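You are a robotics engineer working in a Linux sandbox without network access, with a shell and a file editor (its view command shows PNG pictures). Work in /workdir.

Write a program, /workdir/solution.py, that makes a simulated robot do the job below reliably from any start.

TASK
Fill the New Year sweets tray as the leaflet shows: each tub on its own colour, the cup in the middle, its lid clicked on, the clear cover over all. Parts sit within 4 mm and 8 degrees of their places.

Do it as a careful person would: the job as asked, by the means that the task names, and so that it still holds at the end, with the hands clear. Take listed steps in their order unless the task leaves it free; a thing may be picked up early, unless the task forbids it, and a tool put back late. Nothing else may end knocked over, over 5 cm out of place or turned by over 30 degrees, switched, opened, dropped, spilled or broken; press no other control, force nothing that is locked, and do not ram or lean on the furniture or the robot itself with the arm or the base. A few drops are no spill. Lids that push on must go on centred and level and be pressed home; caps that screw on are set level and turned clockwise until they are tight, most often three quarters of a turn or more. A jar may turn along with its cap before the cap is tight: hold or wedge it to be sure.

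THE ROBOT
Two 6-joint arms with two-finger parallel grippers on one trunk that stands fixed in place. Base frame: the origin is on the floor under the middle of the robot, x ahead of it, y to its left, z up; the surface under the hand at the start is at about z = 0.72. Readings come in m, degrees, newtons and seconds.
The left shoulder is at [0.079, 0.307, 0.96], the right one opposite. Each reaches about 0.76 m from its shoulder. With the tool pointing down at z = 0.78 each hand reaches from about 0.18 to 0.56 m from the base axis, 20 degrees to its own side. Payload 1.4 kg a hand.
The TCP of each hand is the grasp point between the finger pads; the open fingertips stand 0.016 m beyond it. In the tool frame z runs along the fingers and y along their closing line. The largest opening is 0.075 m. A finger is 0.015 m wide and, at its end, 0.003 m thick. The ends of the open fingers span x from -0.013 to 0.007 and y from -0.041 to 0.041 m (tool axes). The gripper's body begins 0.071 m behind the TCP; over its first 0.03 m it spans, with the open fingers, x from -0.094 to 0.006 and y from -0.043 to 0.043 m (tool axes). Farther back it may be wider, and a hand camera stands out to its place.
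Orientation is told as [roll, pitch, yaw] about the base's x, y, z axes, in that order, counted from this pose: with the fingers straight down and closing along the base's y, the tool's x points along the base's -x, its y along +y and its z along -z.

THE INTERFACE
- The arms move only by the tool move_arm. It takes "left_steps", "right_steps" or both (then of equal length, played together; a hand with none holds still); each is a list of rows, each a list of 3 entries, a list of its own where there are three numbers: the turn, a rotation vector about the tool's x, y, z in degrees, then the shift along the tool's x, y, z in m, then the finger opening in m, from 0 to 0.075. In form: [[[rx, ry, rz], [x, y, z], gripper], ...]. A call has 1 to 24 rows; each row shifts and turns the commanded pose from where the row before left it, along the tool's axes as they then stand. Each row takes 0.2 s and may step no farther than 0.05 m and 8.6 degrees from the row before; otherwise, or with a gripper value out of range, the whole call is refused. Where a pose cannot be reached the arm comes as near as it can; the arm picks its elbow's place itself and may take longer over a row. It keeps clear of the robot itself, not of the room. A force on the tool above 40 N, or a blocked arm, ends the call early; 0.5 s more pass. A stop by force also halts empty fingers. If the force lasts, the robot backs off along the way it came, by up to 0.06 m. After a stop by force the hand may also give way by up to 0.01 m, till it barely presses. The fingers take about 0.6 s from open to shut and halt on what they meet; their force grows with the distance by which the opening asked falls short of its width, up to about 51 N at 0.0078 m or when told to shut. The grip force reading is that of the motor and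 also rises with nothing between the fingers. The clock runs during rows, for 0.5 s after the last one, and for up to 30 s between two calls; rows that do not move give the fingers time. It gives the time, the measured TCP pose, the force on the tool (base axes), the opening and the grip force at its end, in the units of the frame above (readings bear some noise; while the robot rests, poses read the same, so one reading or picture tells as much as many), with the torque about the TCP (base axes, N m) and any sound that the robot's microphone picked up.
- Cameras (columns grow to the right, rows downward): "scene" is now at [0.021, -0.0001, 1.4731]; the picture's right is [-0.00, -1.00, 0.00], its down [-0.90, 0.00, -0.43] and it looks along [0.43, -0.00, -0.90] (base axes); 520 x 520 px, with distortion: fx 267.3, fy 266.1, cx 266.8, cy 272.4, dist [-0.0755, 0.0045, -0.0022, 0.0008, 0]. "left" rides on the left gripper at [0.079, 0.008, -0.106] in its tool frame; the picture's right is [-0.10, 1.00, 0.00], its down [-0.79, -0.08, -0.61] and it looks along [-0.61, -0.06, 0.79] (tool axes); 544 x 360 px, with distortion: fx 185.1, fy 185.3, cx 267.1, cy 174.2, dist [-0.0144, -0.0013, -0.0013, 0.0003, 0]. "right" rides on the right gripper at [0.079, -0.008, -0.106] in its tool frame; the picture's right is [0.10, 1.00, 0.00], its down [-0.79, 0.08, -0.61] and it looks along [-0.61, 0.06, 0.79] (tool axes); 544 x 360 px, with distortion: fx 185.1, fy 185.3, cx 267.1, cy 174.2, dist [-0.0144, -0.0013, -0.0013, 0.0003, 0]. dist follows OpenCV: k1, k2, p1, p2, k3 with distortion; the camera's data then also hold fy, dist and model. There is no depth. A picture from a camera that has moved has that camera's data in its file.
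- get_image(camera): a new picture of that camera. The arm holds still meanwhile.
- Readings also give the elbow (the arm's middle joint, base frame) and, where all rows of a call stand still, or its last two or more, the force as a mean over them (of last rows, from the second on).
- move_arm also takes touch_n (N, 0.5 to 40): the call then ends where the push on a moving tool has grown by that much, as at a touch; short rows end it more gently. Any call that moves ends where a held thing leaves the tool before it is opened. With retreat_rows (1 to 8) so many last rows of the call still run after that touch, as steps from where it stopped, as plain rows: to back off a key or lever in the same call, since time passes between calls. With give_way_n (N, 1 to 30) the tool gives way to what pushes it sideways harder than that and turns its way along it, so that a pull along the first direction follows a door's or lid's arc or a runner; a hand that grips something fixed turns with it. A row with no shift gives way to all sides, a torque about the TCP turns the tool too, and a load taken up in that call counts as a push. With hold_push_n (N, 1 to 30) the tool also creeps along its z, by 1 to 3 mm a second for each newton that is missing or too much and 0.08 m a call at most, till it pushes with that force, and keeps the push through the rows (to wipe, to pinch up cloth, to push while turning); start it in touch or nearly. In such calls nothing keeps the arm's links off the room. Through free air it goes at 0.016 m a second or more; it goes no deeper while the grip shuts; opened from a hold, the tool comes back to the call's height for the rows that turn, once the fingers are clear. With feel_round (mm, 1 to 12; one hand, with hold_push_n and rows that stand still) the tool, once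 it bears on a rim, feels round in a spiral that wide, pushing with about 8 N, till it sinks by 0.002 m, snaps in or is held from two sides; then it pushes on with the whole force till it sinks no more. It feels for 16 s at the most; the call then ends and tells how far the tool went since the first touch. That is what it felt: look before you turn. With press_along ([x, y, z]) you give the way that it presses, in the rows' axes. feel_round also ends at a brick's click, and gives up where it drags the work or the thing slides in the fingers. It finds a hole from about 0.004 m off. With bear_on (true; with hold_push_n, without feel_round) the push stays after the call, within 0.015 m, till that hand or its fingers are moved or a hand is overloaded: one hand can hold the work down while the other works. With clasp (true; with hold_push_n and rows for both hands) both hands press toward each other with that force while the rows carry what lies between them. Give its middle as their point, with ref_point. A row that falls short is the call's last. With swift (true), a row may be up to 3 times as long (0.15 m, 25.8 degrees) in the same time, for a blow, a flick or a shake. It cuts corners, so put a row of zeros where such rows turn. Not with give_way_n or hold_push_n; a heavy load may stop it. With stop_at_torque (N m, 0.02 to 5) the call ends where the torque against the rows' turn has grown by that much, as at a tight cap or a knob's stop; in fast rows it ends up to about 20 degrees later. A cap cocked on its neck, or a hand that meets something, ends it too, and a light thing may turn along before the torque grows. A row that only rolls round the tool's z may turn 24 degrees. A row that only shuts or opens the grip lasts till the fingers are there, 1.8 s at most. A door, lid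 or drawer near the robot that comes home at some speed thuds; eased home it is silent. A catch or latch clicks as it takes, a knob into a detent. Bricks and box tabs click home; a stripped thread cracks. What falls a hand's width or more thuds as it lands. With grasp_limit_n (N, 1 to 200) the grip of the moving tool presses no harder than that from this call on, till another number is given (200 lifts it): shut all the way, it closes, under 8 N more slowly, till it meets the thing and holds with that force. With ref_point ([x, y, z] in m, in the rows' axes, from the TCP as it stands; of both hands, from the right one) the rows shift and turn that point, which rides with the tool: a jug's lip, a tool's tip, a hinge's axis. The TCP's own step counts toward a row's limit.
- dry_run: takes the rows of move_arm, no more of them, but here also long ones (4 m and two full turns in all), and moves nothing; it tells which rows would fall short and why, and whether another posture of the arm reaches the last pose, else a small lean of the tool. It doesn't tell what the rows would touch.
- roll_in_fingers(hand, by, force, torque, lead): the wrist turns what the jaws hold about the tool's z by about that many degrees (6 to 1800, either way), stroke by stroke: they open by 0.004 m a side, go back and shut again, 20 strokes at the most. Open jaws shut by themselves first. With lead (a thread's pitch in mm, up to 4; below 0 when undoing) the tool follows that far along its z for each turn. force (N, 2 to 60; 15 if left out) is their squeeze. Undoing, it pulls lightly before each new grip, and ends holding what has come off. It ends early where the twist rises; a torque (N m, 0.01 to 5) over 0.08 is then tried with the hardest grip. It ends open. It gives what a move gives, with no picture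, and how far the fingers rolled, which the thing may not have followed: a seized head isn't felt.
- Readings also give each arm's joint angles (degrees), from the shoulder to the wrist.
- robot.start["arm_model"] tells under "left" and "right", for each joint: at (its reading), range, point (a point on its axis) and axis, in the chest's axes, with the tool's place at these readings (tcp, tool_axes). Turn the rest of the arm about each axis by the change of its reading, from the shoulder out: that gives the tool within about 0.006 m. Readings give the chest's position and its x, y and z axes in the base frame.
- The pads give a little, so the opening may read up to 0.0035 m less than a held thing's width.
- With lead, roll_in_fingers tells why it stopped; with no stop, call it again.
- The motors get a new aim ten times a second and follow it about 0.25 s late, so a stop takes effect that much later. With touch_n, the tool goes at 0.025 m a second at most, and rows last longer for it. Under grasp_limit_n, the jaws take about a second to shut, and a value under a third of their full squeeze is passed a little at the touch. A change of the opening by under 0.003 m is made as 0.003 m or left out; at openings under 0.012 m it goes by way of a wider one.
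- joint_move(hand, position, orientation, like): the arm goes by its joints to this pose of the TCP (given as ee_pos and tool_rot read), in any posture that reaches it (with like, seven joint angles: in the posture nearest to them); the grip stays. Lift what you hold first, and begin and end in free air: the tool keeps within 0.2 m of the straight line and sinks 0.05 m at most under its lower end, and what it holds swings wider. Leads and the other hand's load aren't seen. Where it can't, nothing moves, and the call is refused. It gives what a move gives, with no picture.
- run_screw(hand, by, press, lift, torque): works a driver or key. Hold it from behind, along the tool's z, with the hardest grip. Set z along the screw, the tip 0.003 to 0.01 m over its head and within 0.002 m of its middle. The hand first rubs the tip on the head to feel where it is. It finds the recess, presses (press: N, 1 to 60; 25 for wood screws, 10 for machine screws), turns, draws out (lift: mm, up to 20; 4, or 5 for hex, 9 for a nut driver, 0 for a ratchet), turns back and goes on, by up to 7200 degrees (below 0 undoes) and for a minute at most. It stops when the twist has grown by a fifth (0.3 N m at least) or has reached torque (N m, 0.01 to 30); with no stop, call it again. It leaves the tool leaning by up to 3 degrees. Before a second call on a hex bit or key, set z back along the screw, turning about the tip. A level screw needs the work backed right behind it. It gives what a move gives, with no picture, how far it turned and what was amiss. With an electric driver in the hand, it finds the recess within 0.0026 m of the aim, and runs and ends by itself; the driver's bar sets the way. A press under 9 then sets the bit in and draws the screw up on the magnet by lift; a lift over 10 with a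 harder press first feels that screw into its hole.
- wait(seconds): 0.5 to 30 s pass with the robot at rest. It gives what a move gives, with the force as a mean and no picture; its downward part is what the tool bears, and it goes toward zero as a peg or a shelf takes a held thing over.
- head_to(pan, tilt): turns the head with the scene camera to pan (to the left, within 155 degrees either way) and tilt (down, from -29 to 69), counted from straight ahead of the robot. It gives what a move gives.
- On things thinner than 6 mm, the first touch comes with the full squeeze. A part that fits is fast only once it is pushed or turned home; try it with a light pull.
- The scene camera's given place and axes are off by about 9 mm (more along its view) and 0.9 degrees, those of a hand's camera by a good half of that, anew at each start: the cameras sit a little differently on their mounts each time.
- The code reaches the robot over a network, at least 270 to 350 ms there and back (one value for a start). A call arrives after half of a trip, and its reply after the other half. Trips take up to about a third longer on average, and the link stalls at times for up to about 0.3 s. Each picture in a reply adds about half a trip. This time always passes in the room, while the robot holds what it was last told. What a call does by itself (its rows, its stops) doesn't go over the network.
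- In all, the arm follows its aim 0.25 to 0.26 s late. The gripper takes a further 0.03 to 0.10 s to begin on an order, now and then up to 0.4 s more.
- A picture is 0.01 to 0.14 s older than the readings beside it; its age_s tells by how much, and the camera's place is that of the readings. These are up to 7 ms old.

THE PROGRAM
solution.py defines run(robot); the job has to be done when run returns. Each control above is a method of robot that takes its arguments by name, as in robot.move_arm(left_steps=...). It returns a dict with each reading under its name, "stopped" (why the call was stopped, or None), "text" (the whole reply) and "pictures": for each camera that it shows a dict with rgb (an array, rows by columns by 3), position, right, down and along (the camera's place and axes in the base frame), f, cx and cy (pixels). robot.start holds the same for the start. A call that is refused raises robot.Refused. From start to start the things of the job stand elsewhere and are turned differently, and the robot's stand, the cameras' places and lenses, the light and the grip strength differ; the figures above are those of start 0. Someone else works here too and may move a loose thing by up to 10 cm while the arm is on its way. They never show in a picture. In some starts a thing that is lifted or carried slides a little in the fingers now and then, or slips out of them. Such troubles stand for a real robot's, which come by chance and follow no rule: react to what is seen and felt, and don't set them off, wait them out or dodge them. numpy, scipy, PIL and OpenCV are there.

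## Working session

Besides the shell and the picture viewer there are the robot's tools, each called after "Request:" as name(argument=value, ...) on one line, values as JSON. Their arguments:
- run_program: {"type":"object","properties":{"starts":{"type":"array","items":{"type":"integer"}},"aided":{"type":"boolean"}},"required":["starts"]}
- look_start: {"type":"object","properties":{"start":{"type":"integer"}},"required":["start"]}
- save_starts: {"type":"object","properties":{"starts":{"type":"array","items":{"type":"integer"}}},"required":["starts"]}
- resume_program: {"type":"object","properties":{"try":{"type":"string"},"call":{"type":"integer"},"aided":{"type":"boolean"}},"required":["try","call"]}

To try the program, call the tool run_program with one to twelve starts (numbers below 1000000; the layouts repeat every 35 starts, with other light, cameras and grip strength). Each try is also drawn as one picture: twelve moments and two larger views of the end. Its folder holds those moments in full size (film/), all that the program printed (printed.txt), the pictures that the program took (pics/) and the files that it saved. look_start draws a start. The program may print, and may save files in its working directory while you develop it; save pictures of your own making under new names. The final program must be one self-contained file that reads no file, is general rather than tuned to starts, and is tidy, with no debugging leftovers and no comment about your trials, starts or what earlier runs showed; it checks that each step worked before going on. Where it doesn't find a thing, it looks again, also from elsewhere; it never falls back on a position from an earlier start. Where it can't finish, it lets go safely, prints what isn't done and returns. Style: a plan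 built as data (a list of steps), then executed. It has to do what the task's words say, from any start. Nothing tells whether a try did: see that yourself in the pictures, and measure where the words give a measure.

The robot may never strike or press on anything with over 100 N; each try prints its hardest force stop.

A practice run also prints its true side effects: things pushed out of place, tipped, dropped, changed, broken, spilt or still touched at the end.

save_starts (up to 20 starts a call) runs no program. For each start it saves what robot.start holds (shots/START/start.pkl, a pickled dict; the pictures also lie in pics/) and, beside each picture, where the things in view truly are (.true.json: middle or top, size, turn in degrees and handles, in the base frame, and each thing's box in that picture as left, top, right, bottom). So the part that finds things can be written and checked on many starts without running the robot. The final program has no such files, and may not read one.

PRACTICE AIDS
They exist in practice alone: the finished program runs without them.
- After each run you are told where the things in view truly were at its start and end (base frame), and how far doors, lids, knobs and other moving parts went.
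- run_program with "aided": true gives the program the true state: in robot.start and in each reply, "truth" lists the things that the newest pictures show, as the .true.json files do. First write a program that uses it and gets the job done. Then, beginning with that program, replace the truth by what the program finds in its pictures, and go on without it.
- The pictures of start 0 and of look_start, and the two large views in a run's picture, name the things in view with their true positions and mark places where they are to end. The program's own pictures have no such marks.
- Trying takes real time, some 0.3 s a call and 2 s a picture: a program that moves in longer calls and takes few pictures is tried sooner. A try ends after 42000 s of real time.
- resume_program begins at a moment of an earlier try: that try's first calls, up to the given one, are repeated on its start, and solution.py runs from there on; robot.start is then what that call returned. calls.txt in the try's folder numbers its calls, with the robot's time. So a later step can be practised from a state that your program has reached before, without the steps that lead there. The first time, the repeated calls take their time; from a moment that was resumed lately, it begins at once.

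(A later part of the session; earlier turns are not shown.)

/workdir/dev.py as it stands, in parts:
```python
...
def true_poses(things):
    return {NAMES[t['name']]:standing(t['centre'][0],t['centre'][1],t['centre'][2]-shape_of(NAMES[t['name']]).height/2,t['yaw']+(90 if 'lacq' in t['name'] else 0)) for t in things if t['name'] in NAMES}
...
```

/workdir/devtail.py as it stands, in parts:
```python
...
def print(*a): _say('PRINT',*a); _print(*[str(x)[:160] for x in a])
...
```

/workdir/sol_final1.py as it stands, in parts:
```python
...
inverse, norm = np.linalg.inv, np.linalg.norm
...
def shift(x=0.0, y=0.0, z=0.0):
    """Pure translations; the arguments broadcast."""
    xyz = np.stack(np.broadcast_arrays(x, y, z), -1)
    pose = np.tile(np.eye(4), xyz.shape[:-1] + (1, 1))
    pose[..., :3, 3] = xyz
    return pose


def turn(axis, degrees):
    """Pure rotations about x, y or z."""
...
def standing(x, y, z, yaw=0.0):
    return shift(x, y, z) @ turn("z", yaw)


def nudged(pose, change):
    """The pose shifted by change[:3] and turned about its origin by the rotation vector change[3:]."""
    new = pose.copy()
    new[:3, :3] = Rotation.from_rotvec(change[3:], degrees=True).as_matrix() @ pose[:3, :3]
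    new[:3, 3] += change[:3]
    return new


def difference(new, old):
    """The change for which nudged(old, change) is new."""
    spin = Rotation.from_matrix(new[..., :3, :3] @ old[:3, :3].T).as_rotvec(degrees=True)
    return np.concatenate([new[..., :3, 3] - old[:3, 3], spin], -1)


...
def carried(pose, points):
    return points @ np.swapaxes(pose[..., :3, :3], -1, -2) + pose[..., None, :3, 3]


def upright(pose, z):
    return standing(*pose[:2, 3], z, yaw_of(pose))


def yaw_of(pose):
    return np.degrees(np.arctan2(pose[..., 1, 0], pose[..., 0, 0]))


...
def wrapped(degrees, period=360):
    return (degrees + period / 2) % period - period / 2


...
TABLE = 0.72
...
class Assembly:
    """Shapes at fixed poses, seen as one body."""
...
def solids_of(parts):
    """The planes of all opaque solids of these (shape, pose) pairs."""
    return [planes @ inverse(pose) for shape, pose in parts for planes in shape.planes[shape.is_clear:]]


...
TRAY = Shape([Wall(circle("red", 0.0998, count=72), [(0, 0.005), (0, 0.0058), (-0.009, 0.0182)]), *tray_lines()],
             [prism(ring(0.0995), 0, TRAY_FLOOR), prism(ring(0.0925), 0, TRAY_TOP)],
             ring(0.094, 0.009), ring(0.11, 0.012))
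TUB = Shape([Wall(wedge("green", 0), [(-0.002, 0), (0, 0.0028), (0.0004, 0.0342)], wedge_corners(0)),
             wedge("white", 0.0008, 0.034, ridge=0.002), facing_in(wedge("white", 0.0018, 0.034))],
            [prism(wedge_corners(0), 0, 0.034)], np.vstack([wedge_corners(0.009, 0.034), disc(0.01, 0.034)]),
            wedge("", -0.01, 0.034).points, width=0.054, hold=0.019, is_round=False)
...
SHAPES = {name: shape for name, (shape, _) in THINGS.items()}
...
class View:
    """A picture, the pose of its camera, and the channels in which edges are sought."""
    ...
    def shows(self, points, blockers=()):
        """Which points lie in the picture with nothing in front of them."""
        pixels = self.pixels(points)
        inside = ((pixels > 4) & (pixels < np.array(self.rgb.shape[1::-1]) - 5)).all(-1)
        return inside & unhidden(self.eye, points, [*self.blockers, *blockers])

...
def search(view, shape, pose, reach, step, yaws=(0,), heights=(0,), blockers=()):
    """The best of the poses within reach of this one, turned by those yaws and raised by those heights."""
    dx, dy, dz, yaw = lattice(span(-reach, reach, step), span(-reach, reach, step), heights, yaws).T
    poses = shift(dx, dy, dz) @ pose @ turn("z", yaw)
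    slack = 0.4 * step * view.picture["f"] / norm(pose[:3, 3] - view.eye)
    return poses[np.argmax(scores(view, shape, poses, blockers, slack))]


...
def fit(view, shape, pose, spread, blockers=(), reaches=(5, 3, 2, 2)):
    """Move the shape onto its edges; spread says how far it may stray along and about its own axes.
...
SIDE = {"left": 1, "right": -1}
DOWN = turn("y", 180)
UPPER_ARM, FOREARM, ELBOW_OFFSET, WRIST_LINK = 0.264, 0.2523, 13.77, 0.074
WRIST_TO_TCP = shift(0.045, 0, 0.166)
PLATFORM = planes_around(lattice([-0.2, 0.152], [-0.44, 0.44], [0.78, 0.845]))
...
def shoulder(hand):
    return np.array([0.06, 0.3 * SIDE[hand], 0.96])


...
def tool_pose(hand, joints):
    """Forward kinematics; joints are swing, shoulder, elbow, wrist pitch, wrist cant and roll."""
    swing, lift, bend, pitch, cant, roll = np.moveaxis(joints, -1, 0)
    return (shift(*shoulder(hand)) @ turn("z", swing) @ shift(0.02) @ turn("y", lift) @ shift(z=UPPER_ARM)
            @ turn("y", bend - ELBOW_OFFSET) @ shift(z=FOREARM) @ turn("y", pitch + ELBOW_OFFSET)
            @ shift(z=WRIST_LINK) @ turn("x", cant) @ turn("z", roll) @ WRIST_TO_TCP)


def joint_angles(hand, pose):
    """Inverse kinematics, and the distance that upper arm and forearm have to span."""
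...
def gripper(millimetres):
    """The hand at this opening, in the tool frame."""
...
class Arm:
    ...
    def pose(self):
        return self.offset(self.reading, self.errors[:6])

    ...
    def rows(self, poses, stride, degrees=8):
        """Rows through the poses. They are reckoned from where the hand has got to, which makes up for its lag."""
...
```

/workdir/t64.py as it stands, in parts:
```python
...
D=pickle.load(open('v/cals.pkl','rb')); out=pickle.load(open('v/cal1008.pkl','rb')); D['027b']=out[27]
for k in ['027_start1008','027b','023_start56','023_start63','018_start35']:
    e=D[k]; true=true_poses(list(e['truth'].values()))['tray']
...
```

```bash
cd /workdir; cat > t65.py <<'E'
from dev import *
np.set_printoptions(precision=1)
D=pickle.load(open('v/cals.pkl','rb')); out=pickle.load(open('v/cal1008.pkl','rb')); D['027b']=out[27]
# per layout and hand: readings and true tool poses
L=defaultdict(list)
for k,e in D.items():
    lay=28 if k=='027b' else int(k.split('start')[1])%35
    true=true_poses(list(e['truth'].values()))['tray']
    tr=true@turn('z',60*round(wrapped(yaw_of(e['res'][0])-yaw_of(true))/60))
    for a in e['arms']:
        q,seen=map(np.array,zip(*a['sight'])); m=nudged(a['told'],a['err'][6:]); m[:3,3]-=carried(m,a['tips'][None])[0]
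        L[lay,a['hand']].append((k,q,tr@inverse(seen)@inverse(m)))
pickle.dump(dict(L),open('v/lay.pkl','wb'))
def tp(hand,joints,l):
    swing, lift, bend, pitch, cant, roll = np.moveaxis(joints, -1, 0)
    return (shift(*(shoulder(hand)+l[:3])) @ turn("z", swing) @ shift(0.02) @ turn("y", lift) @ shift(z=UPPER_ARM+l[3])
            @ turn("y", bend - ELBOW_OFFSET) @ shift(z=FOREARM+l[4]) @ turn("y", pitch + ELBOW_OFFSET)
            @ shift(z=WRIST_LINK+l[5]) @ turn("x", cant) @ turn("z", roll) @ WRIST_TO_TCP@shift(*l[6:9]))
def M(name,h,q,x):
    l=np.zeros(9)
    if name=='tool': l[6:]=x[6:9]*.002
    if name=='base': l[:3]=x[6:9]*.002
    if name=='links': l[3:6]=x[6:9]*.002
    if name=='all': l[:]=x[6:15]*.002
    T=tp(h,q+x[:6],l)
    if name=='about':  # wrist turns about the TCP
        T[:,:3,3]=tp(h,q+np.r_[x[:3],x[6:9]],l)[:,:3,3]
    if name=='cart':
        T[:,:3,3]=tp(h,q,l)[:,:3,3]+x[6:9]*.002
    return T
for key in sorted(L):
    q=np.vstack([x[1] for x in L[key]]); T=np.vstack([x[2] for x in L[key]]); s=f'{key} n{len(q)}'; X={}
    for name in ('off','tool','base','links','about','cart','all'):
        def res(x):
            P=M(name,key[1],q,x); d=np.array([difference(a,b) for a,b in zip(P,T)])
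            return np.r_[(d/([.001]*3+[.3]*3)).ravel(),x/8]
        r=least_squares(res,np.zeros(15),ftol=1e-3); s+=f' {name} {np.sqrt((r.fun[:-15]**2).mean()):.2f}'; X[name]=r.x
    print(s,X['off'][:6],X['tool'][:9],flush=True)
E
OMP_NUM_THREADS=1 timeout 570 python t65.py
```

```text
(0, 'left') n6 off 1.18 tool 1.07 base 0.83 links 0.79 about 0.91 cart 1.28 all 0.50 [ 1.1  1.9 -2.   3.   0.1  1.8] [ 1.1  1.8 -1.8  2.9  0.1  1.8 -0.7  0.  -0. ]
(0, 'right') n6 off 1.41 tool 1.21 base 1.00 links 1.12 about 1.17 cart 1.79 all 0.71 [ 0.1 -0.9  1.4 -1.7 -1.5 -2.2] [ 0.  -0.6  1.6 -2.1 -1.5 -2.3 -0.9  0.1 -1.6]
(1, 'left') n6 off 1.47 tool 1.11 base 0.81 links 0.88 about 0.94 cart 1.16 all 0.41 [ 0.5  1.6 -2.8  3.4 -0.7 -0.4] [ 0.6  1.8 -2.5  3.  -0.7 -0.2 -1.1 -0.5 -1.4]
(1, 'right') n6 off 0.96 tool 0.84 base 0.75 links 0.76 about 0.78 cart 0.85 all 0.63 [-0.3  0.7 -1.   1.5  0.4  0.5] [-0.3  0.8 -0.8  1.2  0.4  0.6 -0.7 -0.2 -0.8]
(2, 'left') n6 off 1.00 tool 0.64 base 0.93 links 0.97 about 0.96 cart 1.15 all 0.50 [ 0.  -1.1  1.2 -1.1 -0.2 -2.2] [ 0.  -1.   1.4 -1.3 -0.2 -2.2 -1.   0.  -0.7]
(2, 'right') n6 off 1.25 tool 0.90 base 0.98 links 1.09 about 1.05 cart 1.23 all 0.66 [ 0.3 -0.9  1.8 -1.7  1.   1.8] [ 0.3 -0.3  1.8 -2.3  1.   1.8 -1.3  0.1 -2.3]
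(3, 'left') n6 off 1.00 tool 0.83 base 0.87 links 0.83 about 0.84 cart 0.91 all 0.64 [-0.2 -0.2  0.   0.1 -0.6 -0.9] [-0.1 -0.2  0.1  0.  -0.6 -0.9 -0.7  0.  -0.1]
(3, 'right') n6 off 1.48 tool 1.17 base 1.05 links 1.13 about 1.18 cart 1.40 all 0.72 [-0.7  2.3 -2.7  3.3  0.4 -3.4] [-0.7  1.9 -2.2  3.3  0.4 -3.4 -1.3  0.1  0.6]
(4, 'left') n12 off 1.38 tool 0.93 base 1.26 links 1.25 about 1.26 cart 1.35 all 0.79 [ 0.5  0.8 -1.3  1.7  0.6  0.9] [ 0.6  1.  -1.1  1.4  0.6  0.9 -1.3 -0.  -0.9]
(4, 'right') n12 off 1.37 tool 1.11 base 1.10 links 1.16 about 1.18 cart 1.26 all 0.79 [ 0.4  0.1  0.3 -0.3  0.8  1.3] [ 0.4  0.3  0.5 -0.7  0.8  1.2 -1.   0.  -1.2]
(5, 'left') n6 off 1.32 tool 0.82 base 1.07 links 1.08 about 1.08 cart 1.34 all 0.62 [-0.1  0.9 -1.3  1.5 -1.3  2. ] [-0.1  1.3 -1.1  1.  -1.3  1.9 -1.6  0.3 -1.9]
(5, 'right') n6 off 1.38 tool 0.70 base 1.05 links 1.21 about 1.19 cart 1.27 all 0.53 [ 0.6  0.7 -1.   1.2  1.7 -1.2] [ 0.5  0.8 -0.7  0.9  1.7 -1.3 -1.8 -0.1 -0.8]
(6, 'left') n12 off 1.13 tool 0.89 base 1.02 links 1.02 about 1.11 cart 1.35 all 0.70 [ 0.1  0.   0.1  0.5 -0.8 -3.2] [ 0.1  0.2  0.3  0.1 -0.8 -3.2 -0.9  0.1 -1.2]
(6, 'right') n12 off 2.11 tool 1.75 base 1.47 links 1.59 about 1.77 cart 2.09 all 0.93 [-0.4  3.2 -4.2  4.8  1.9 -1.5] [-0.5  3.  -4.1  5.   1.9 -1.5 -1.5 -0.   0.6]
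(7, 'left') n12 off 1.21 tool 1.01 base 1.11 links 1.14 about 1.13 cart 1.66 all 0.93 [-0.6  0.5 -0.9  1.1 -2.8 -3.4] [-0.5  0.5 -0.5  0.8 -2.8 -3.4 -1.  -0.1 -0.5]
(7, 'right') n12 off 1.35 tool 0.99 base 1.04 links 1.09 about 1.12 cart 1.74 all 0.65 [-1.2  1.4 -2.   3.3 -0.9  1.8] [-1.1  2.  -1.9  2.6 -0.8  1.8 -1.   0.3 -2.7]
(8, 'left') n6 off 0.84 tool 0.61 base 0.75 links 0.75 about 0.75 cart 0.99 all 0.51 [-0.4  0.3 -0.4  0.6 -2.  -2.5] [-0.4  0.1  0.   0.4 -2.  -2.5 -0.7  0.1  0.2]
(8, 'right') n6 off 1.37 tool 0.81 base 1.07 links 1.01 about 1.06 cart 1.39 all 0.61 [-0.7  0.8 -1.4  2.  -0.5  1.8] [-0.7  0.7 -1.4  2.2 -0.5  1.7 -1.3  0.3  0.5]
(9, 'left') n12 off 1.02 tool 0.86 base 0.96 links 0.95 about 0.90 cart 1.33 all 0.69 [ 0.1  0.   0.5 -0.5  0.8  2.7] [ 0.1 -0.1  0.8 -0.6  0.8  2.7 -0.7  0.   0.1]
(9, 'right') n12 off 1.26 tool 1.05 base 1.02 links 1.18 about 1.20 cart 1.33 all 0.72 [ 0.2 -1.3  1.6 -1.5 -0.1  1.2] [ 0.2 -0.8  1.6 -2.  -0.1  1.2 -0.8 -0.1 -2. ]
(10, 'left') n6 off 0.93 tool 0.70 base 0.90 links 0.88 about 0.91 cart 1.31 all 0.57 [-0.6  0.3 -0.7  0.6 -1.6  1.9] [-0.6  0.1 -0.5  0.5 -1.6  1.9 -0.7  0.2  0.5]
(10, 'right') n6 off 1.20 tool 0.71 base 1.14 links 1.14 about 1.08 cart 1.73 all 0.63 [-1.   0.6 -1.   1.7 -1.3  2.4] [-1.1  0.7 -0.4  1.1 -1.4  2.3 -1.5  0.3 -1. ]
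(11, 'left') n30 off 1.19 tool 0.91 base 1.16 links 1.16 about 1.15 cart 1.63 all 0.87 [ 0.6  0.4 -0.2  1.1 -0.4 -3.1] [ 0.7  0.5 -0.1  0.9 -0.4 -3.  -1.  -0.1 -0.6]
(11, 'right') n30 off 1.29 tool 0.96 base 0.92 links 0.96 about 1.02 cart 1.20 all 0.61 [-0.7  1.5 -2.2  2.9  0.  -1.9] [-0.6  1.3 -2.   2.9  0.  -1.9 -1.1  0.2  0.4]
(12, 'left') n12 off 1.18 tool 0.86 base 0.90 links 0.97 about 1.03 cart 1.07 all 0.52 [-0.4 -1.   1.1 -1.3 -0.7 -0.8] [-0.3 -0.7  1.3 -1.8 -0.7 -0.8 -1.   0.1 -1.4]
(12, 'right') n12 off 1.39 tool 1.17 base 0.87 links 0.98 about 0.98 cart 1.45 all 0.51 [ 0.1  2.7 -4.   4.4  2.2 -3.4] [-0.   2.5 -3.6  4.2  2.2 -3.5 -0.9  0.5  0.3]
(13, 'left') n6 off 1.39 tool 1.17 base 1.25 links 1.29 about 1.27 cart 1.42 all 0.85 [ 0.1  2.7 -4.4  4.8 -1.7  0.7] [ 0.1  2.2 -3.9  4.7 -1.7  0.7 -0.8 -0.1  1.1]
(13, 'right') n6 off 1.44 tool 1.18 base 0.73 links 0.87 about 1.17 cart 1.30 all 0.47 [ 0.9 -1.8  2.5 -2.5  1.8  1.8] [ 1.  -1.3  2.6 -3.1  1.8  1.9 -1.1 -0.4 -2. ]
(14, 'left') n6 off 1.25 tool 0.99 base 0.97 links 1.10 about 1.15 cart 1.24 all 0.67 [-0.4 -0.1  0.5 -0.9 -1.1 -0.7] [-0.4  0.2  0.7 -1.2 -1.  -0.7 -0.9  0.2 -1.3]
(14, 'right') n6 off 1.62 tool 1.41 base 1.30 links 1.41 about 1.56 cart 1.68 all 0.94 [-1.2  2.4 -2.9  4.  -0.2 -1.9] [-1.2  1.9 -2.6  4.1 -0.2 -1.9 -1.   0.1  1.3]
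(15, 'left') n6 off 0.93 tool 0.61 base 0.86 links 0.90 about 0.87 cart 1.60 all 0.54 [-0.8 -0.  -0.4  0.2 -0.8  3.3] [-0.8 -0.  -0.2  0.1 -0.8  3.3 -0.9  0.3 -0.3]
(15, 'right') n6 off 1.16 tool 1.07 base 0.70 links 0.73 about 0.82 cart 1.41 all 0.62 [-0.2 -0.4  1.3 -1.1 -1.5 -0.1] [-0.3  0.3  1.1 -1.5 -1.5 -0.1 -0.3 -0.2 -2.2]
(16, 'left') n6 off 0.96 tool 0.63 base 0.91 links 0.93 about 0.92 cart 0.98 all 0.54 [ 0.3 -0.4  0.2  0.1  0.4 -0.2] [ 0.3 -0.4  0.5 -0.1  0.4 -0.2 -1.   0.  -0.3]
(16, 'right') n6 off 1.51 tool 1.07 base 0.99 links 1.24 about 1.27 cart 1.34 all 0.55 [-0.9  2.7 -4.4  5.  -0.1 -0.6] [-0.9  1.5 -3.2  4.9 -0.1 -0.5 -0.8 -0.4  2.8]
(17, 'left') n6 off 1.05 tool 0.87 base 0.74 links 0.99 about 0.98 cart 1.86 all 0.50 [ 1.7  1.2 -1.5  2.3  2.4 -1. ] [ 1.7  0.9 -1.5  2.5  2.4 -1.  -0.7 -0.1  1. ]
(17, 'right') n6 off 1.37 tool 1.10 base 1.06 links 1.12 about 1.03 cart 1.36 all 0.78 [ 0.1  0.7 -1.1  2.   1.2  2. ] [-0.   0.9 -1.1  1.9  1.2  1.9 -1.1  0.3 -0.9]
(18, 'left') n6 off 1.36 tool 1.08 base 0.76 links 1.01 about 1.22 cart 1.51 all 0.43 [-0.6 -1.5  2.  -2.  -1.2 -4.2] [-0.6 -1.4  2.3 -2.3 -1.2 -4.1 -1.   0.2 -1. ]
(18, 'right') n6 off 1.33 tool 1.01 base 1.26 links 1.30 about 1.27 cart 1.32 all 0.80 [-0.   0.6 -1.1  1.2  0.  -0.5] [ 0.   0.6 -0.9  1.   0.  -0.5 -1.2  0.1 -0.4]
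(19, 'left') n6 off 0.97 tool 0.76 base 0.84 links 0.86 about 0.88 cart 2.07 all 0.59 [ 1.8  0.2 -0.5  1.2  2.9 -2. ] [ 1.7  0.2 -0.3  1.1  2.9 -2.  -0.8 -0.1 -0.2]
(19, 'right') n6 off 1.41 tool 1.03 base 0.78 links 0.91 about 1.03 cart 1.39 all 0.58 [ 0.3  1.6 -2.2  2.2  1.5 -4.1] [ 0.3  1.9 -2.   1.8  1.5 -4.2 -1.4  0.3 -1.4]
(20, 'left') n6 off 1.15 tool 0.75 base 1.05 links 1.05 about 1.09 cart 1.30 all 0.66 [ 0.6 -0.3  0.3  0.   1.3  0.6] [ 0.6 -0.1  0.6 -0.5  1.3  0.6 -1.2  0.1 -1.4]
(20, 'right') n6 off 0.93 tool 0.76 base 0.78 links 0.82 about 0.87 cart 1.10 all 0.56 [-0.2 -0.5  1.1 -0.6 -0.5  2.3] [-0.2 -0.3  1.2 -0.8 -0.5  2.3 -0.7 -0.1 -0.7]
(21, 'left') n6 off 1.89 tool 1.77 base 1.18 links 1.59 about 1.71 cart 2.30 all 1.00 [-2.7 -1.5  1.9 -4.  -4.8 -0.5] [-2.7 -0.8  2.  -4.6 -4.8 -0.6 -0.1  0.6 -2.8]
(21, 'right') n6 off 2.36 tool 1.84 base 1.31 links 1.53 about 2.12 cart 2.51 all 0.76 [-1.1  3.9 -5.1  6.5  1.2 -0.6] [-1.1  4.  -4.9  6.3  1.2 -0.6 -1.9  0.2 -0.5]
(22, 'left') n12 off 1.26 tool 0.73 base 1.19 links 1.22 about 1.25 cart 1.60 all 0.70 [ 0.7 -0.2  0.2  0.1  0.8 -2.5] [ 0.8 -0.2  0.5 -0.1  0.8 -2.4 -1.3  0.  -0.5]
(22, 'right') n12 off 1.35 tool 1.29 base 0.97 links 1.00 about 1.06 cart 1.23 all 0.79 [ 0.1  1.8 -2.8  3.5  1.8 -0.4] [ 0.1  1.8 -2.6  3.4  1.8 -0.4 -0.6  0.1 -0. ]
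(23, 'left') n12 off 0.91 tool 0.65 base 0.89 links 0.90 about 0.90 cart 1.10 all 0.58 [ 0.7  0.8 -1.   1.9  0.6 -1.6] [ 0.7  0.5 -0.6  1.7  0.6 -1.6 -0.9  0.   0.2]
(23, 'right') n12 off 1.45 tool 1.19 base 1.09 links 1.29 about 1.42 cart 1.56 all 0.91 [ 0.7 -0.9  1.  -1.3  0.2 -2.4] [ 0.6 -0.6  1.2 -1.8  0.2 -2.5 -1.1 -0.1 -1.5]
(24, 'left') n6 off 1.23 tool 0.96 base 1.05 links 1.23 about 1.20 cart 1.50 all 0.60 [ 1.7  0.7 -0.8  1.8  2.4 -1.7] [ 1.7  0.6 -0.3  1.4  2.4 -1.7 -1.1  0.2 -0.6]
(24, 'right') n6 off 1.07 tool 0.67 base 0.75 links 0.76 about 0.77 cart 1.47 all 0.50 [ 0.7  0.8 -1.2  0.6  1.2 -4.3] [ 0.6  1.4 -1.1  0.   1.2 -4.3 -1.3  0.  -2.4]
(25, 'left') n6 off 1.25 tool 0.97 base 1.05 links 1.07 about 0.97 cart 1.61 all 0.56 [ 0.7 -0.7  1.3 -1.   1.6 -0.2] [ 0.7 -0.8  1.6 -1.1  1.6 -0.2 -1.  -0.2  0. ]
(25, 'right') n6 off 1.14 tool 0.79 base 1.00 links 0.98 about 0.99 cart 1.33 all 0.55 [-0.   0.1 -0.2  0.2 -0.8 -2.5] [-0.1  0.2 -0.  -0.  -0.9 -2.6 -1.   0.3 -0.7]
(26, 'left') n6 off 1.67 tool 1.39 base 0.74 links 1.31 about 1.40 cart 2.10 all 0.43 [ 0.5 -1.6  2.2 -2.1  1.8 -2.7] [ 0.6 -1.6  2.5 -2.3  1.9 -2.6 -1.1 -0.2 -0.7]
(26, 'right') n6 off 0.97 tool 0.74 base 0.65 links 0.57 about 0.63 cart 1.01 all 0.36 [ 0.3  1.1 -1.8  2.   1.1 -2.3] [ 0.3  1.1 -1.6  1.8  1.  -2.3 -0.9  0.1 -0.4]
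(27, 'left') n6 off 1.07 tool 0.62 base 0.87 links 0.97 about 0.99 cart 1.15 all 0.49 [ 0.3  0.8 -1.4  1.8 -0.3 -1.5] [ 0.2  0.8 -1.1  1.5 -0.4 -1.5 -1.3 -0.2 -0.6]
(27, 'right') n6 off 1.32 tool 1.15 base 0.96 links 1.02 about 1.10 cart 1.31 all 0.61 [-1.   2.  -2.7  3.5 -0.4 -1.5] [-1.   1.7 -2.3  3.4 -0.4 -1.6 -0.8  0.4  0.6]
(28, 'left') n18 off 1.36 tool 0.90 base 0.93 links 1.10 about 1.13 cart 1.43 all 0.63 [-0.3  0.8 -1.5  1.8 -1.3  2.2] [-0.3  0.6 -1.3  1.8 -1.3  2.2 -1.3  0.3  0.5]
(28, 'right') n18 off 2.41 tool 2.20 base 1.42 links 1.60 about 2.11 cart 2.97 all 1.20 [ 1.3 -2.9  4.7 -5.5 -0.8 -0.4] [ 1.2 -2.   4.6 -6.3 -0.8 -0.5 -0.4  0.  -3.7]
(29, 'left') n6 off 0.90 tool 0.78 base 0.81 links 0.78 about 0.87 cart 0.87 all 0.65 [-0.1 -0.1 -0.   0.3 -0.6 -0.1] [-0.1 -0.1  0.2 -0.  -0.7 -0.1 -0.7  0.  -0.7]
(29, 'right') n6 off 1.28 tool 1.06 base 0.87 links 1.01 about 0.98 cart 1.06 all 0.44 [ 0.3  1.  -1.7  1.7  1.7  0.8] [ 0.2  0.7 -1.4  1.7  1.8  0.8 -0.9  0.1  0.6]
(30, 'left') n6 off 1.03 tool 0.74 base 0.64 links 0.65 about 0.67 cart 0.88 all 0.43 [ 0.2  1.1 -1.6  1.9 -1.3  0.6] [ 0.3  1.7 -1.6  1.3 -1.3  0.7 -0.7  0.3 -2.6]
(30, 'right') n6 off 1.33 tool 0.85 base 0.91 links 0.99 about 1.05 cart 1.30 all 0.46 [-0.5  1.7 -2.3  3.2  1.1  1.2] [-0.5  1.4 -2.1  3.3  1.1  1.1 -1.1  0.6  0.8]
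(31, 'left') n6 off 0.95 tool 0.55 base 0.83 links 0.91 about 0.83 cart 1.65 all 0.50 [ 1.   0.5 -0.8  1.7  0.2 -3.2] [ 1.   0.3 -0.5  1.7  0.2 -3.1 -1.  -0.6  0.2]
(31, 'right') n6 off 1.21 tool 0.85 base 1.11 links 1.04 about 1.07 cart 1.38 all 0.73 [-1.1  1.1 -1.1  1.8 -1.4 -0.4] [-1.1  0.9 -0.8  1.8 -1.4 -0.4 -1.2 -0.1  0.2]
(32, 'left') n6 off 1.23 tool 0.69 base 1.12 links 1.09 about 1.12 cart 1.46 all 0.62 [ 0.2 -0.  -0.3  0.8 -0.4 -2.3] [ 0.3  0.4 -0.1  0.3 -0.4 -2.2 -1.3 -0.2 -1.6]
(32, 'right') n6 off 1.41 tool 0.85 base 1.21 links 1.27 about 1.20 cart 1.83 all 0.68 [-1.1  1.7 -1.8  3.  -0.   3.4] [-1.2  1.6 -1.8  3.1 -0.   3.3 -1.4  0.4  0.3]
(33, 'left') n12 off 1.86 tool 1.76 base 1.04 links 1.31 about 1.43 cart 1.90 all 0.68 [ 1.4  3.1 -4.2  4.8  1.9  1. ] [ 1.4  2.7 -4.1  5.   1.9  1.  -0.7 -0.2  1. ]
(33, 'right') n12 off 1.26 tool 1.02 base 1.01 links 1.12 about 1.10 cart 1.38 all 0.72 [-0.3 -1.2  2.2 -1.8 -1.8  0.8] [-0.2 -0.8  2.2 -2.2 -1.8  0.9 -1.  -0.3 -1.8]
(34, 'left') n12 off 1.07 tool 0.77 base 1.06 links 1.05 about 0.97 cart 1.49 all 0.61 [ 0.4  0.2  0.2  0.8 -0.  -4.1] [ 0.5  0.1  0.4  0.8 -0.  -4.  -1.   0.   0.1]
(34, 'right') n12 off 1.23 tool 0.83 base 1.15 links 1.08 about 1.13 cart 1.26 all 0.58 [-0.3  1.  -1.7  2.1  0.7  1.4] [-0.2  1.1 -1.2  1.6  0.7  1.5 -1.3  0.  -1.2]
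```

```bash
cd /workdir; cat > t66.py <<'E'
from dev import *
np.set_printoptions(precision=1)
L=pickle.load(open('v/lay.pkl','rb')); rows=[]
for key in sorted(L):
    q=np.vstack([x[1] for x in L[key]]); T=np.vstack([x[2] for x in L[key]]); h=key[1]
    def res(x):
        P=shift(*x[6:9]*.002)@tool_pose(h,q+x[:6])@shift(-.002); d=np.array([difference(a,b) for a,b in zip(P,T)])
        return np.r_[(d/([.001]*3+[.3]*3)).ravel(),x/8]
    r=least_squares(res,np.zeros(9),ftol=1e-3); x=r.x*([1]*6+[2]*3)
    s=SIDE[h]; x=x*[s,1,1,1,s,s,1,s,1]
    rows.append(np.r_[x,np.sqrt((r.fun[:-9]**2).mean()),len(q)])
R=np.array(rows); R=R[np.argsort(R[:,3])]
print(R[[0,1,2,3,4,5,-6,-5,-4,-3,-2,-1]]); np.set_printoptions(precision=2)
print('mean',R.mean(0)); print('std',R.std(0)); print(np.corrcoef(R[:,:9].T))
w,v=np.linalg.eigh(np.cov(R[:,:9].T)); print(np.sqrt(w)); print(v.T)
E
OMP_NUM_THREADS=1 timeout 570 python t66.py
```

```text
[[ -0.6   1.9   2.4  -8.2   0.8   1.1 -15.5   5.3  26.1   1.3  18. ]
 [ -0.9   1.7  -0.5  -5.1  -4.4   1.1 -18.7  -0.7  12.8   1.2   6. ]
 [ -0.7   0.2   0.6  -2.9  -1.7  -1.6  -8.3   1.5   6.6   0.5   6. ]
 [  0.5   1.5   0.4  -2.8  -0.8  -1.1 -10.1  -1.2  13.    0.7   6. ]
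 [ -0.2   0.4   0.8  -2.5  -0.7  -0.7  -4.5   0.7   7.2   0.6  12. ]
 [  1.    2.3  -0.2  -2.5   1.7   0.8 -10.9   2.7  12.9   0.8   6. ]
 [ -0.7   1.2  -0.3   2.5  -2.4   2.9   9.2  -2.1   3.9   0.6  12. ]
 [ -0.2   0.8  -0.3   3.2  -0.3  -0.4  11.8   3.6   1.9   0.7   6. ]
 [  1.2   0.8  -0.3   3.5   2.    0.8  11.6  -1.9   0.9   0.7  12. ]
 [  0.1   1.2  -0.6   3.6  -1.9   1.1  10.3  -3.6   1.9   1.1  12. ]
 [  0.5   0.6  -0.6   3.7   0.1   1.2  10.1  -0.5  -2.7   1.    6. ]
 [  0.3   0.4  -2.    7.2  -1.3  -0.2  16.1  -3.1 -10.6   0.8   6. ]]
mean [ 0.23  0.65  0.22  0.09 -0.24 -0.21  0.44 -0.4   4.74  0.73  8.57]
std [0.58 0.55 0.58 2.16 1.34 2.13 7.16 2.77 4.43 0.16 4.82]
[[ 1.    0.07 -0.14  0.06  0.79 -0.13 -0.16 -0.11 -0.12]
 [ 0.07  1.   -0.27 -0.25  0.1   0.1  -0.29  0.27  0.64]
 [-0.14 -0.27  1.   -0.52 -0.01 -0.09 -0.2   0.03  0.48]
 [ 0.06 -0.25 -0.52  1.   -0.06 -0.01  0.91 -0.19 -0.8 ]
 [ 0.79  0.1  -0.01 -0.06  1.   -0.11 -0.12  0.37  0.04]
 [-0.13  0.1  -0.09 -0.01 -0.11  1.   -0.04 -0.5  -0.01]
 [-0.16 -0.29 -0.2   0.91 -0.12 -0.04  1.   -0.04 -0.62]
 [-0.11  0.27  0.03 -0.19  0.37 -0.5  -0.04  1.    0.31]
 [-0.12  0.64  0.48 -0.8   0.04 -0.01 -0.62  0.31  1.  ]]
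[0.09 0.14 0.15 0.84 1.26 1.66 2.74 3.61 8.14]
[[ 0.7  -0.55 -0.33 -0.05 -0.27  0.07  0.03  0.08  0.07]
 [ 0.13  0.47 -0.47 -0.7   0.04 -0.06  0.15 -0.08 -0.11]
 [-0.55 -0.5  -0.59 -0.02  0.28 -0.07  0.02 -0.11  0.09]
 [-0.07 -0.46  0.55 -0.64  0.19  0.03  0.14 -0.03 -0.11]
 [ 0.41  0.06  0.04  0.17  0.77 -0.22  0.04 -0.34  0.18]
 [ 0.05  0.06 -0.09  0.03  0.41  0.77 -0.03  0.44 -0.13]
 [-0.06  0.05  0.06 -0.04 -0.2   0.53  0.25 -0.55  0.55]
 [-0.04  0.07  0.05 -0.06  0.06 -0.24  0.37  0.6   0.66]
 [-0.01 -0.03 -0.02  0.26 -0.02 -0.01  0.87 -0.04 -0.42]]
```

```bash
cd /workdir; cat > t67.py <<'E'
"""true camera poses of all hand pictures, from the true things in view"""
from dev import *
D=pickle.load(open('v/cals.pkl','rb'))
def one(run):
    e=D[run]; start,log=pickle.load(open(f'runs/{run}/log.pkl','rb'))
    true=true_poses(list(e['truth'].values()))['tray']
    tr=true@turn('z',60*round(wrapped(yaw_of(e['res'][0])-yaw_of(true))/60)); M={}
    sp=np.array([1,1,1,4,3,3,.015,.015,.015]+[.005]*3+[.6]*3)
    for a in e['arms']:
        q,seen=map(np.array,zip(*a['sight'])); h=a['hand']
        def res(v):
            x=v*sp; m=nudged(a['told'],x[9:])
            return np.r_[(difference(shift(*x[6:9])@tool_pose(h,q+x[:6])@m@seen,tr)/([.0006]*3+[.25]*3)).ravel(),(carried(m,a['tips'][None])[0]+[.002,0,0])/.0005,v]
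        M[h]=(least_squares(res,np.zeros(15),ftol=1e-3).x*sp,a['told'])
    out=[]
    for i,(n,k,r) in enumerate(log):
        if i<e['i'] or n!='get_image' or k['camera']=='scene' or not r.get('truth'): continue
        h=k['camera']; x,told=M[h]; v=View(r['pictures'][h]); q=joint_angles(h,v.pose@inverse(told))[0]
        tool=shift(*x[6:9])@tool_pose(h,q+x[:6]); v.pose=tool@nudged(told,x[9:])
        op=next((rr[h+'_opening'] for _,_,rr in log[i::-1] if h+'_opening' in rr),.075)
        if op<.07: continue
        v.blockers=[PLATFORM,*solids_of([(gripper(78),tool)])]
        P=true_poses([t for t in r['truth'] if not t.get('tilt') or t['tilt']<1.5])
        if 'cover' in P and P['cover'][2,3]>.7225: continue
        parts=[(SHAPES[n],p) for n,p in P.items() if n!='cover' and p[2,3]<.77 and norm(p[:3,3]-v.eye)<.3 and v.shows(carried(p,SHAPES[n].face)).mean()>.5]
        if sum(s in (TUB,TRAY) for s,_ in parts)<1 or len(parts)<2: continue
        c=shift(*tool[:2,3],TABLE); A=Assembly([(s,inverse(c)@p) for s,p in parts])
        p=search(v,A,c,.009,.003,(0,),(-.004,0,.004))
        p,ag=fit(v,A,p,(.01,.01,.01,3,3,3),reaches=(6,4,3,2,2))
        out.append(dict(i=i,hand=h,q=q,cam=c@inverse(p)@v.pose,ag=ag,n=len(parts),d=difference(p,c)))
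    return run,out
if __name__=='__main__':
    from multiprocessing import Pool
    R={}
    for run,o in Pool(2).imap(one,[k for k in D if not k.startswith('027')]):
        R[run]=o; g=[x for x in o if x['ag']>.6]
        print(run,len(o),len(g),np.round(np.sqrt(np.mean([x['d']**2 for x in g],0))*[1e3,1e3,1e3,1,1,1],1) if g else '',flush=True)
        pickle.dump(R,open('v/whole.pkl','wb'))
E
OMP_NUM_THREADS=1 timeout 1500 python t67.py
```

```text
017_start13 17 17 [1.6 2.3 1.3 0.4 0.3 0.3]
017_start16 19 19 [2.  1.9 1.7 0.2 0.4 0.3]
017_start22 21 21 [3.1 2.1 1.8 0.3 0.7 0.2]
017_start23 14 14 [2.4 1.8 1.1 0.4 0.3 0.2]
017_start33 16 16 [2.  2.  1.  0.3 0.5 0.2]
017_start6 19 19 [2.9 1.1 1.6 0.4 0.5 0.2]
017_start7 14 14 [1.  1.4 2.5 0.5 0.3 0.3]
017_start9 21 20 [2.5 2.3 1.5 0.4 0.5 0.2]
018_start35 18 18 [2.4 1.6 1.1 0.3 0.4 0.2]
018_start36 20 20 [2.4 1.8 2.5 0.4 0.6 0.2]
018_start37 21 21 [2.1 1.2 1.1 1.2 1.  0.2]
018_start38 20 20 [1.8 2.  1.8 0.4 0.5 0.3]
018_start45 20 20 [3.8 2.4 1.4 0.4 0.6 0.4]
018_start46 15 15 [1.6 1.8 1.3 1.2 1.1 0.2]
018_start47 6 6 [2.4 2.3 2.8 0.4 0.7 0.2]
018_start49 20 20 [2.6 1.6 1.7 0.4 0.6 0.3]
018_start50 17 17 [2.7 1.7 2.  0.3 0.5 0.3]
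018_start52 13 13 [2.1 2.1 2.3 1.7 0.9 0.3]
018_start53 18 18 [2.6 1.2 1.5 0.2 0.5 0.3]
018_start69 5 5 [2.6 1.3 1.3 0.4 0.1 0.2]
023_start46 30 30 [1.5 1.8 1.5 0.3 0.4 0.3]
023_start47 19 19 [2.  1.8 1.2 0.3 0.5 0.2]
023_start54 21 21 [2.  1.8 1.5 1.2 1.1 0.2]
023_start55 17 17 [1.8 1.9 2.1 0.6 0.5 0.4]
023_start56 15 15 [1.5 2.  1.6 0.4 0.4 0.4]
023_start59 16 16 [1.9 1.2 1.  0.3 0.3 0.3]
023_start60 20 20 [2.6 1.8 1.2 0.5 0.4 0.3]
023_start61 16 16 [2.1 1.8 2.1 0.4 0.5 0.3]
023_start62 21 21 [2.5 1.9 1.9 1.3 1.3 0.3]
023_start63 19 19 [3.7 2.9 1.1 0.3 0.4 0.2]
023_start64 13 13 [1.4 1.  1.  0.4 0.4 0.2]
023_start69 16 16 [2.7 1.6 1.5 0.5 0.4 0.2]
024_start39 18 18 [3.1 3.  1.8 0.4 0.4 0.2]
024_start40 14 14 [2.8 2.6 1.5 0.4 0.5 0.3]
024_start41 20 20 [2.7 1.6 1.5 1.1 0.8 0.2]
024_start42 15 15 [2.  1.4 1.6 0.3 0.4 0.2]
024_start43 21 21 [2.8 1.3 1.1 0.3 0.6 0.3]
024_start44 16 16 [2.6 1.5 1.5 0.4 0.5 0.2]
024_start57 22 22 [2.8 1.7 2.  0.3 0.5 0.2]
024_start58 16 16 [2.  1.6 0.9 0.4 0.3 0.2]
024_start65 18 18 [4.2 1.9 1.1 0.4 0.4 0.3]
024_start66 21 21 [3.8 2.3 2.7 0.4 0.6 0.3]
024_start67 17 17 [2.4 2.2 1.6 0.4 0.4 0.2]
024_start68 14 14 [1.9 1.4 1.2 0.2 0.5 0.3]
025_start116 13 13 [1.3 1.3 1.3 0.2 0.4 0.3]
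025_start46 13 13 [1.6 0.9 0.9 0.3 0.5 0.2]
025_start74 19 19 [3.5 2.2 1.9 0.4 0.5 0.3]
025_start81 13 13 [2.5 1.2 1.  0.2 0.4 0.3]
```

```bash
cd /workdir; cat > t68.py <<'E'
from dev import *
import sys
np.set_printoptions(precision=2)
D=pickle.load(open('v/cals.pkl','rb')); W=pickle.load(open('v/whole.pkl','rb'))
D['1008']=D['027_start1008']; D['1008b']=pickle.load(open('v/cal1008.pkl','rb'))[27]
def ref(h,r): return joint_angles(h,standing(r[0],r[1]*SIDE[h],r[2],0)@DOWN)[0]
def model(c,h,q,x):
    T=tool_pose(h,q+x[:6]); b=x[6:9].copy()
    if c.get('ref'):
        q0=ref(h,c['ref']); w=x[:6]*c.get('mask',1); b+=tool_pose(h,q0)[:3,3]-tool_pose(h,q0+w)[:3,3]
    return shift(*b)@T
C={
'now':dict(sp=[1.5]*6+[1e-6]*3),
'now+tip':dict(sp=[1.5]*6+[1e-6]*3,tip=.002),
'b5':dict(sp=[1.5]*6+[.005]*3),
'b8w':dict(sp=[.6,.6,.6,3,2,2.5]+[.008]*3),
'b8w+tip':dict(sp=[.6,.6,.6,3,2,2.5]+[.008]*3,tip=.002),
'b8w.3+tip':dict(sp=[.4,.4,.4,3,2,2.5]+[.008]*3,tip=.002),
'ref3':dict(sp=[.5,.5,.5,3,2,2.5]+[.003]*3,ref=(.35,.2,.85)),
'ref3+tip':dict(sp=[.5,.5,.5,3,2,2.5]+[.003]*3,ref=(.35,.2,.85),tip=.002),
'ref3m+tip':dict(sp=[.5,.5,.5,3,2,2.5]+[.003]*3,ref=(.35,.2,.85),tip=.002,mask=np.array([0,0,0,1,1,1])),
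}
def solve(c,e):
    sp=np.array((c['sp']+[.005]*3+[.6]*3)*2+[.02,.02,2]); n=15; tray=upright(e['tray'],TABLE)
    A=[(a['hand'],*map(np.array,zip(*a['sight'])),a['told'],a['tips']) for a in e['arms']]
    def un(v):
        v=v*sp; return [v[:n],v[n:2*n]],nudged(tray,np.array([*v[-3:-1],0,0,0,v[-1]]))
    def res(v):
        X,t=un(v); r=[]
        for x,(h,q,s,told,tips) in zip(X,A):
            m=nudged(told,x[-6:]); r+=[(difference(model(c,h,q,x)@m@s,t)/([c.get('sp_',.0006)]*3+[c.get('sr',.25)]*3)).ravel(),(carried(m,tips[None])[0]+[c.get('tip',0),0,0])/.0005]
        return np.concatenate(r+[v])
    r=least_squares(res,np.zeros(len(sp)),ftol=1e-3); return r,*un(r.x)
def one(k):
    e=D[k]; true=true_poses(list(e['truth'].values()))['tray']; R=[]
    for c in C.values():
        r,X,t=solve(c,e); G=t@inverse(true@turn('z',60*round(wrapped(yaw_of(t)-yaw_of(true))/60))); E=[]
        for o in W.get(k,[]):
            j=['left','right'].index(o['hand']); x=X[j]; tool=model(c,o['hand'],o['q'],x); cam=tool@nudged(e['arms'][j]['told'],x[-6:])
            p=shift(*tool[:2,3],TABLE+.03); d=difference(cam@inverse(G@o['cam'])@p,p)
            if o['ag']>.6 and norm(o['d'][3:5])<2: E.append([norm(d[:2])*1e3,d[2]*1e3,norm(d[3:5]),d[5]])
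        E=np.array(E or [[np.nan]*4]); R.append([np.abs(r.fun).max(),norm((t-true)[:2,3])*1e3,*np.sqrt((E**2).mean(0)),np.abs(E[:,1]).max(),E[:,1].mean()])
    return R
def main():
    from multiprocessing import Pool
    K=[k for k in D if not k.startswith('027')]; RR=np.array(Pool(2).map(one,K))
    print('worst trayerr xy z tilt yaw zmax zmean')
    for j,n in enumerate(C): print(f'{n:12s} mean',np.nanmean(RR[:,j],0),'max',np.nanmax(RR[:,j],0),'1008',RR[-2:,j,0])
if __name__=='__main__': main()
E
OMP_NUM_THREADS=1 timeout 570 python t68.py
```

```text
worst trayerr xy z tilt yaw zmax zmean
now          mean [3.35 8.6  2.24 1.61 0.54 0.26 3.59 0.25] max [10.13 20.68  3.53  3.68  0.85  0.41  7.17  3.02] 1008 [ 8.65 10.13]
now+tip      mean [3.04 8.52 2.39 1.66 0.54 0.26 3.66 0.41] max [ 9.74 20.87  3.74  3.75  0.84  0.4   7.25  3.12] 1008 [8.37 9.74]
b5           mean [3.14 6.65 2.75 1.46 0.57 0.25 3.28 0.37] max [ 9.46 16.87  4.56  2.85  0.81  0.41  6.62  2.41] 1008 [7.62 9.46]
b8w          mean [3.1  4.82 2.64 1.44 0.57 0.25 3.21 0.35] max [ 9.56 11.18  4.49  2.75  0.78  0.41  6.47  2.27] 1008 [7.54 9.56]
b8w+tip      mean [2.77 4.8  2.7  1.51 0.56 0.25 3.33 0.49] max [ 9.22 11.28  4.47  2.81  0.78  0.4   6.67  2.38] 1008 [7.34 9.22]
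b8w.3+tip    mean [2.83 4.73 2.58 1.49 0.55 0.26 3.28 0.46] max [ 9.59 10.84  4.33  2.78  0.78  0.41  6.58  2.33] 1008 [7.55 9.59]
ref3         mean [3.12 2.87 2.62 1.44 0.56 0.25 3.18 0.34] max [9.7  5.14 4.49 2.73 0.77 0.41 6.42 2.2 ] 1008 [7.61 9.7 ]
ref3+tip     mean [2.79 2.96 2.68 1.5  0.56 0.25 3.31 0.48] max [9.35 5.3  4.48 2.75 0.78 0.4  6.62 2.31] 1008 [7.4  9.35]
ref3m+tip    mean [2.83 2.63 2.62 1.51 0.55 0.25 3.3  0.43] max [9.61 7.2  4.36 2.87 0.78 0.41 6.7  2.41] 1008 [7.78 9.61]
```

```bash
cd /workdir; cat > t69.py <<'E'
import t68
from t68 import *
def solve(c,e):
    sp=np.array((c['sp']+[.005]*3+[.6]*3)*2+[.02,.02,2]); n=15; tray=upright(e['tray'],TABLE)
    A=[(a['hand'],*map(np.array,zip(*a['sight'])),a['told'],a['tips']) for a in e['arms']]
    def un(v):
        v=v*sp; return [v[:n],v[n:2*n]],nudged(tray,np.array([*v[-3:-1],0,0,0,v[-1]]))
    def res(v):
        X,t=un(v); r=[]
        for x,(h,q,s,told,tips) in zip(X,A):
            m=nudged(told,x[-6:]); r+=[(difference(model(c,h,q,x)@m@s,t)/([c.get('sp_',.0006)]*3+[c.get('sr',.25)]*3)).ravel(),(carried(m,tips[None])[0]+[c.get('tip',0),0,0])/.0005]
        return np.concatenate(r+[v])
    r=least_squares(res,np.zeros(len(sp)),ftol=1e-3,**c.get('ls',{})); return r,*un(r.x)
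t68.solve=solve; C.clear(); now=[1.5]*6+[1e-6]*3; S=dict(loss='soft_l1',f_scale=3)
C.update({
'now':dict(sp=now),
'now soft':dict(sp=now,ls=S),
'now s1mm':dict(sp=now,sp_=.001),
'ref2':dict(sp=[.5,.5,.5,3,2,2.5]+[.002]*3,ref=(.35,.2,.85),ls=S),
'ref1':dict(sp=[.3,.3,.3,3,2,2.5]+[.001]*3,ref=(.35,.2,.85),ls=S),
'ref0':dict(sp=[.5,.5,.5,3,2,2.5]+[1e-6]*3,ref=(.35,.2,.85),ls=S),
'ref0m':dict(sp=[.5,.5,.5,3,2,2.5]+[1e-6]*3,ref=(.35,.2,.85),ls=S,mask=np.array([0,0,0,1,1,1])),
'ref0m1.5':dict(sp=[1.5]*6+[1e-6]*3,ref=(.35,.2,.85),ls=S,mask=np.array([0,0,0,1,1,1])),
'ref0m b':dict(sp=[.5,.5,.5,3,2,2.5]+[1e-6]*3,ref=(.4,.05,.85),ls=S,mask=np.array([0,0,0,1,1,1])),
'ref0m c':dict(sp=[.5,.5,.5,3,2,2.5]+[1e-6]*3,ref=(.33,.3,.93),ls=S,mask=np.array([0,0,0,1,1,1])),
})
if __name__=='__main__': main()
E
OMP_NUM_THREADS=1 timeout 570 python t69.py
```

```text
worst trayerr xy z tilt yaw zmax zmean
now          mean [3.35 8.6  2.24 1.61 0.54 0.26 3.59 0.25] max [10.13 20.68  3.53  3.68  0.85  0.41  7.17  3.02] 1008 [ 8.65 10.13]
now soft     mean [3.73 8.59 2.25 1.62 0.54 0.26 3.6  0.27] max [13.46 20.59  3.57  3.76  0.84  0.41  7.24  3.11] 1008 [10.05 13.46]
now s1mm     mean [2.6  8.48 2.17 1.63 0.54 0.26 3.58 0.2 ] max [ 6.57 20.02  3.14  3.5   0.76  0.41  7.3   2.81] 1008 [5.65 6.57]
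ref2         mean [3.45 2.87 2.64 1.44 0.56 0.25 3.18 0.35] max [12.57  5.36  4.45  2.75  0.77  0.41  6.48  2.2 ] 1008 [ 9.29 12.57]
ref1         mean [3.59 2.61 2.51 1.44 0.56 0.25 3.14 0.28] max [12.96  5.66  4.25  2.76  0.76  0.41  6.44  2.15] 1008 [ 9.74 12.96]
ref0         mean [3.87 3.77 3.5  1.47 0.6  0.26 3.21 0.21] max [12.66  6.29  6.82  2.77  0.85  0.41  6.65  2.04] 1008 [ 9.84 12.66]
ref0m        mean [3.71 3.31 2.53 1.66 0.54 0.26 3.57 0.19] max [13.16  8.82  4.61  3.38  0.81  0.42  7.28  2.76] 1008 [10.13 13.16]
ref0m1.5     mean [3.71 3.74 2.52 1.69 0.54 0.26 3.63 0.21] max [13.34 10.5   4.59  3.65  0.85  0.42  7.41  3.06] 1008 [10.07 13.34]
ref0m b      mean [3.69 3.86 2.75 1.66 0.55 0.25 3.58 0.22] max [13.24 11.6   5.41  3.42  0.82  0.42  7.34  2.81] 1008 [10.27 13.24]
ref0m c      mean [3.73 2.62 2.32 1.66 0.53 0.26 3.56 0.17] max [13.08  7.87  3.72  3.36  0.8   0.42  7.19  2.73] 1008 [ 9.96 13.08]
```

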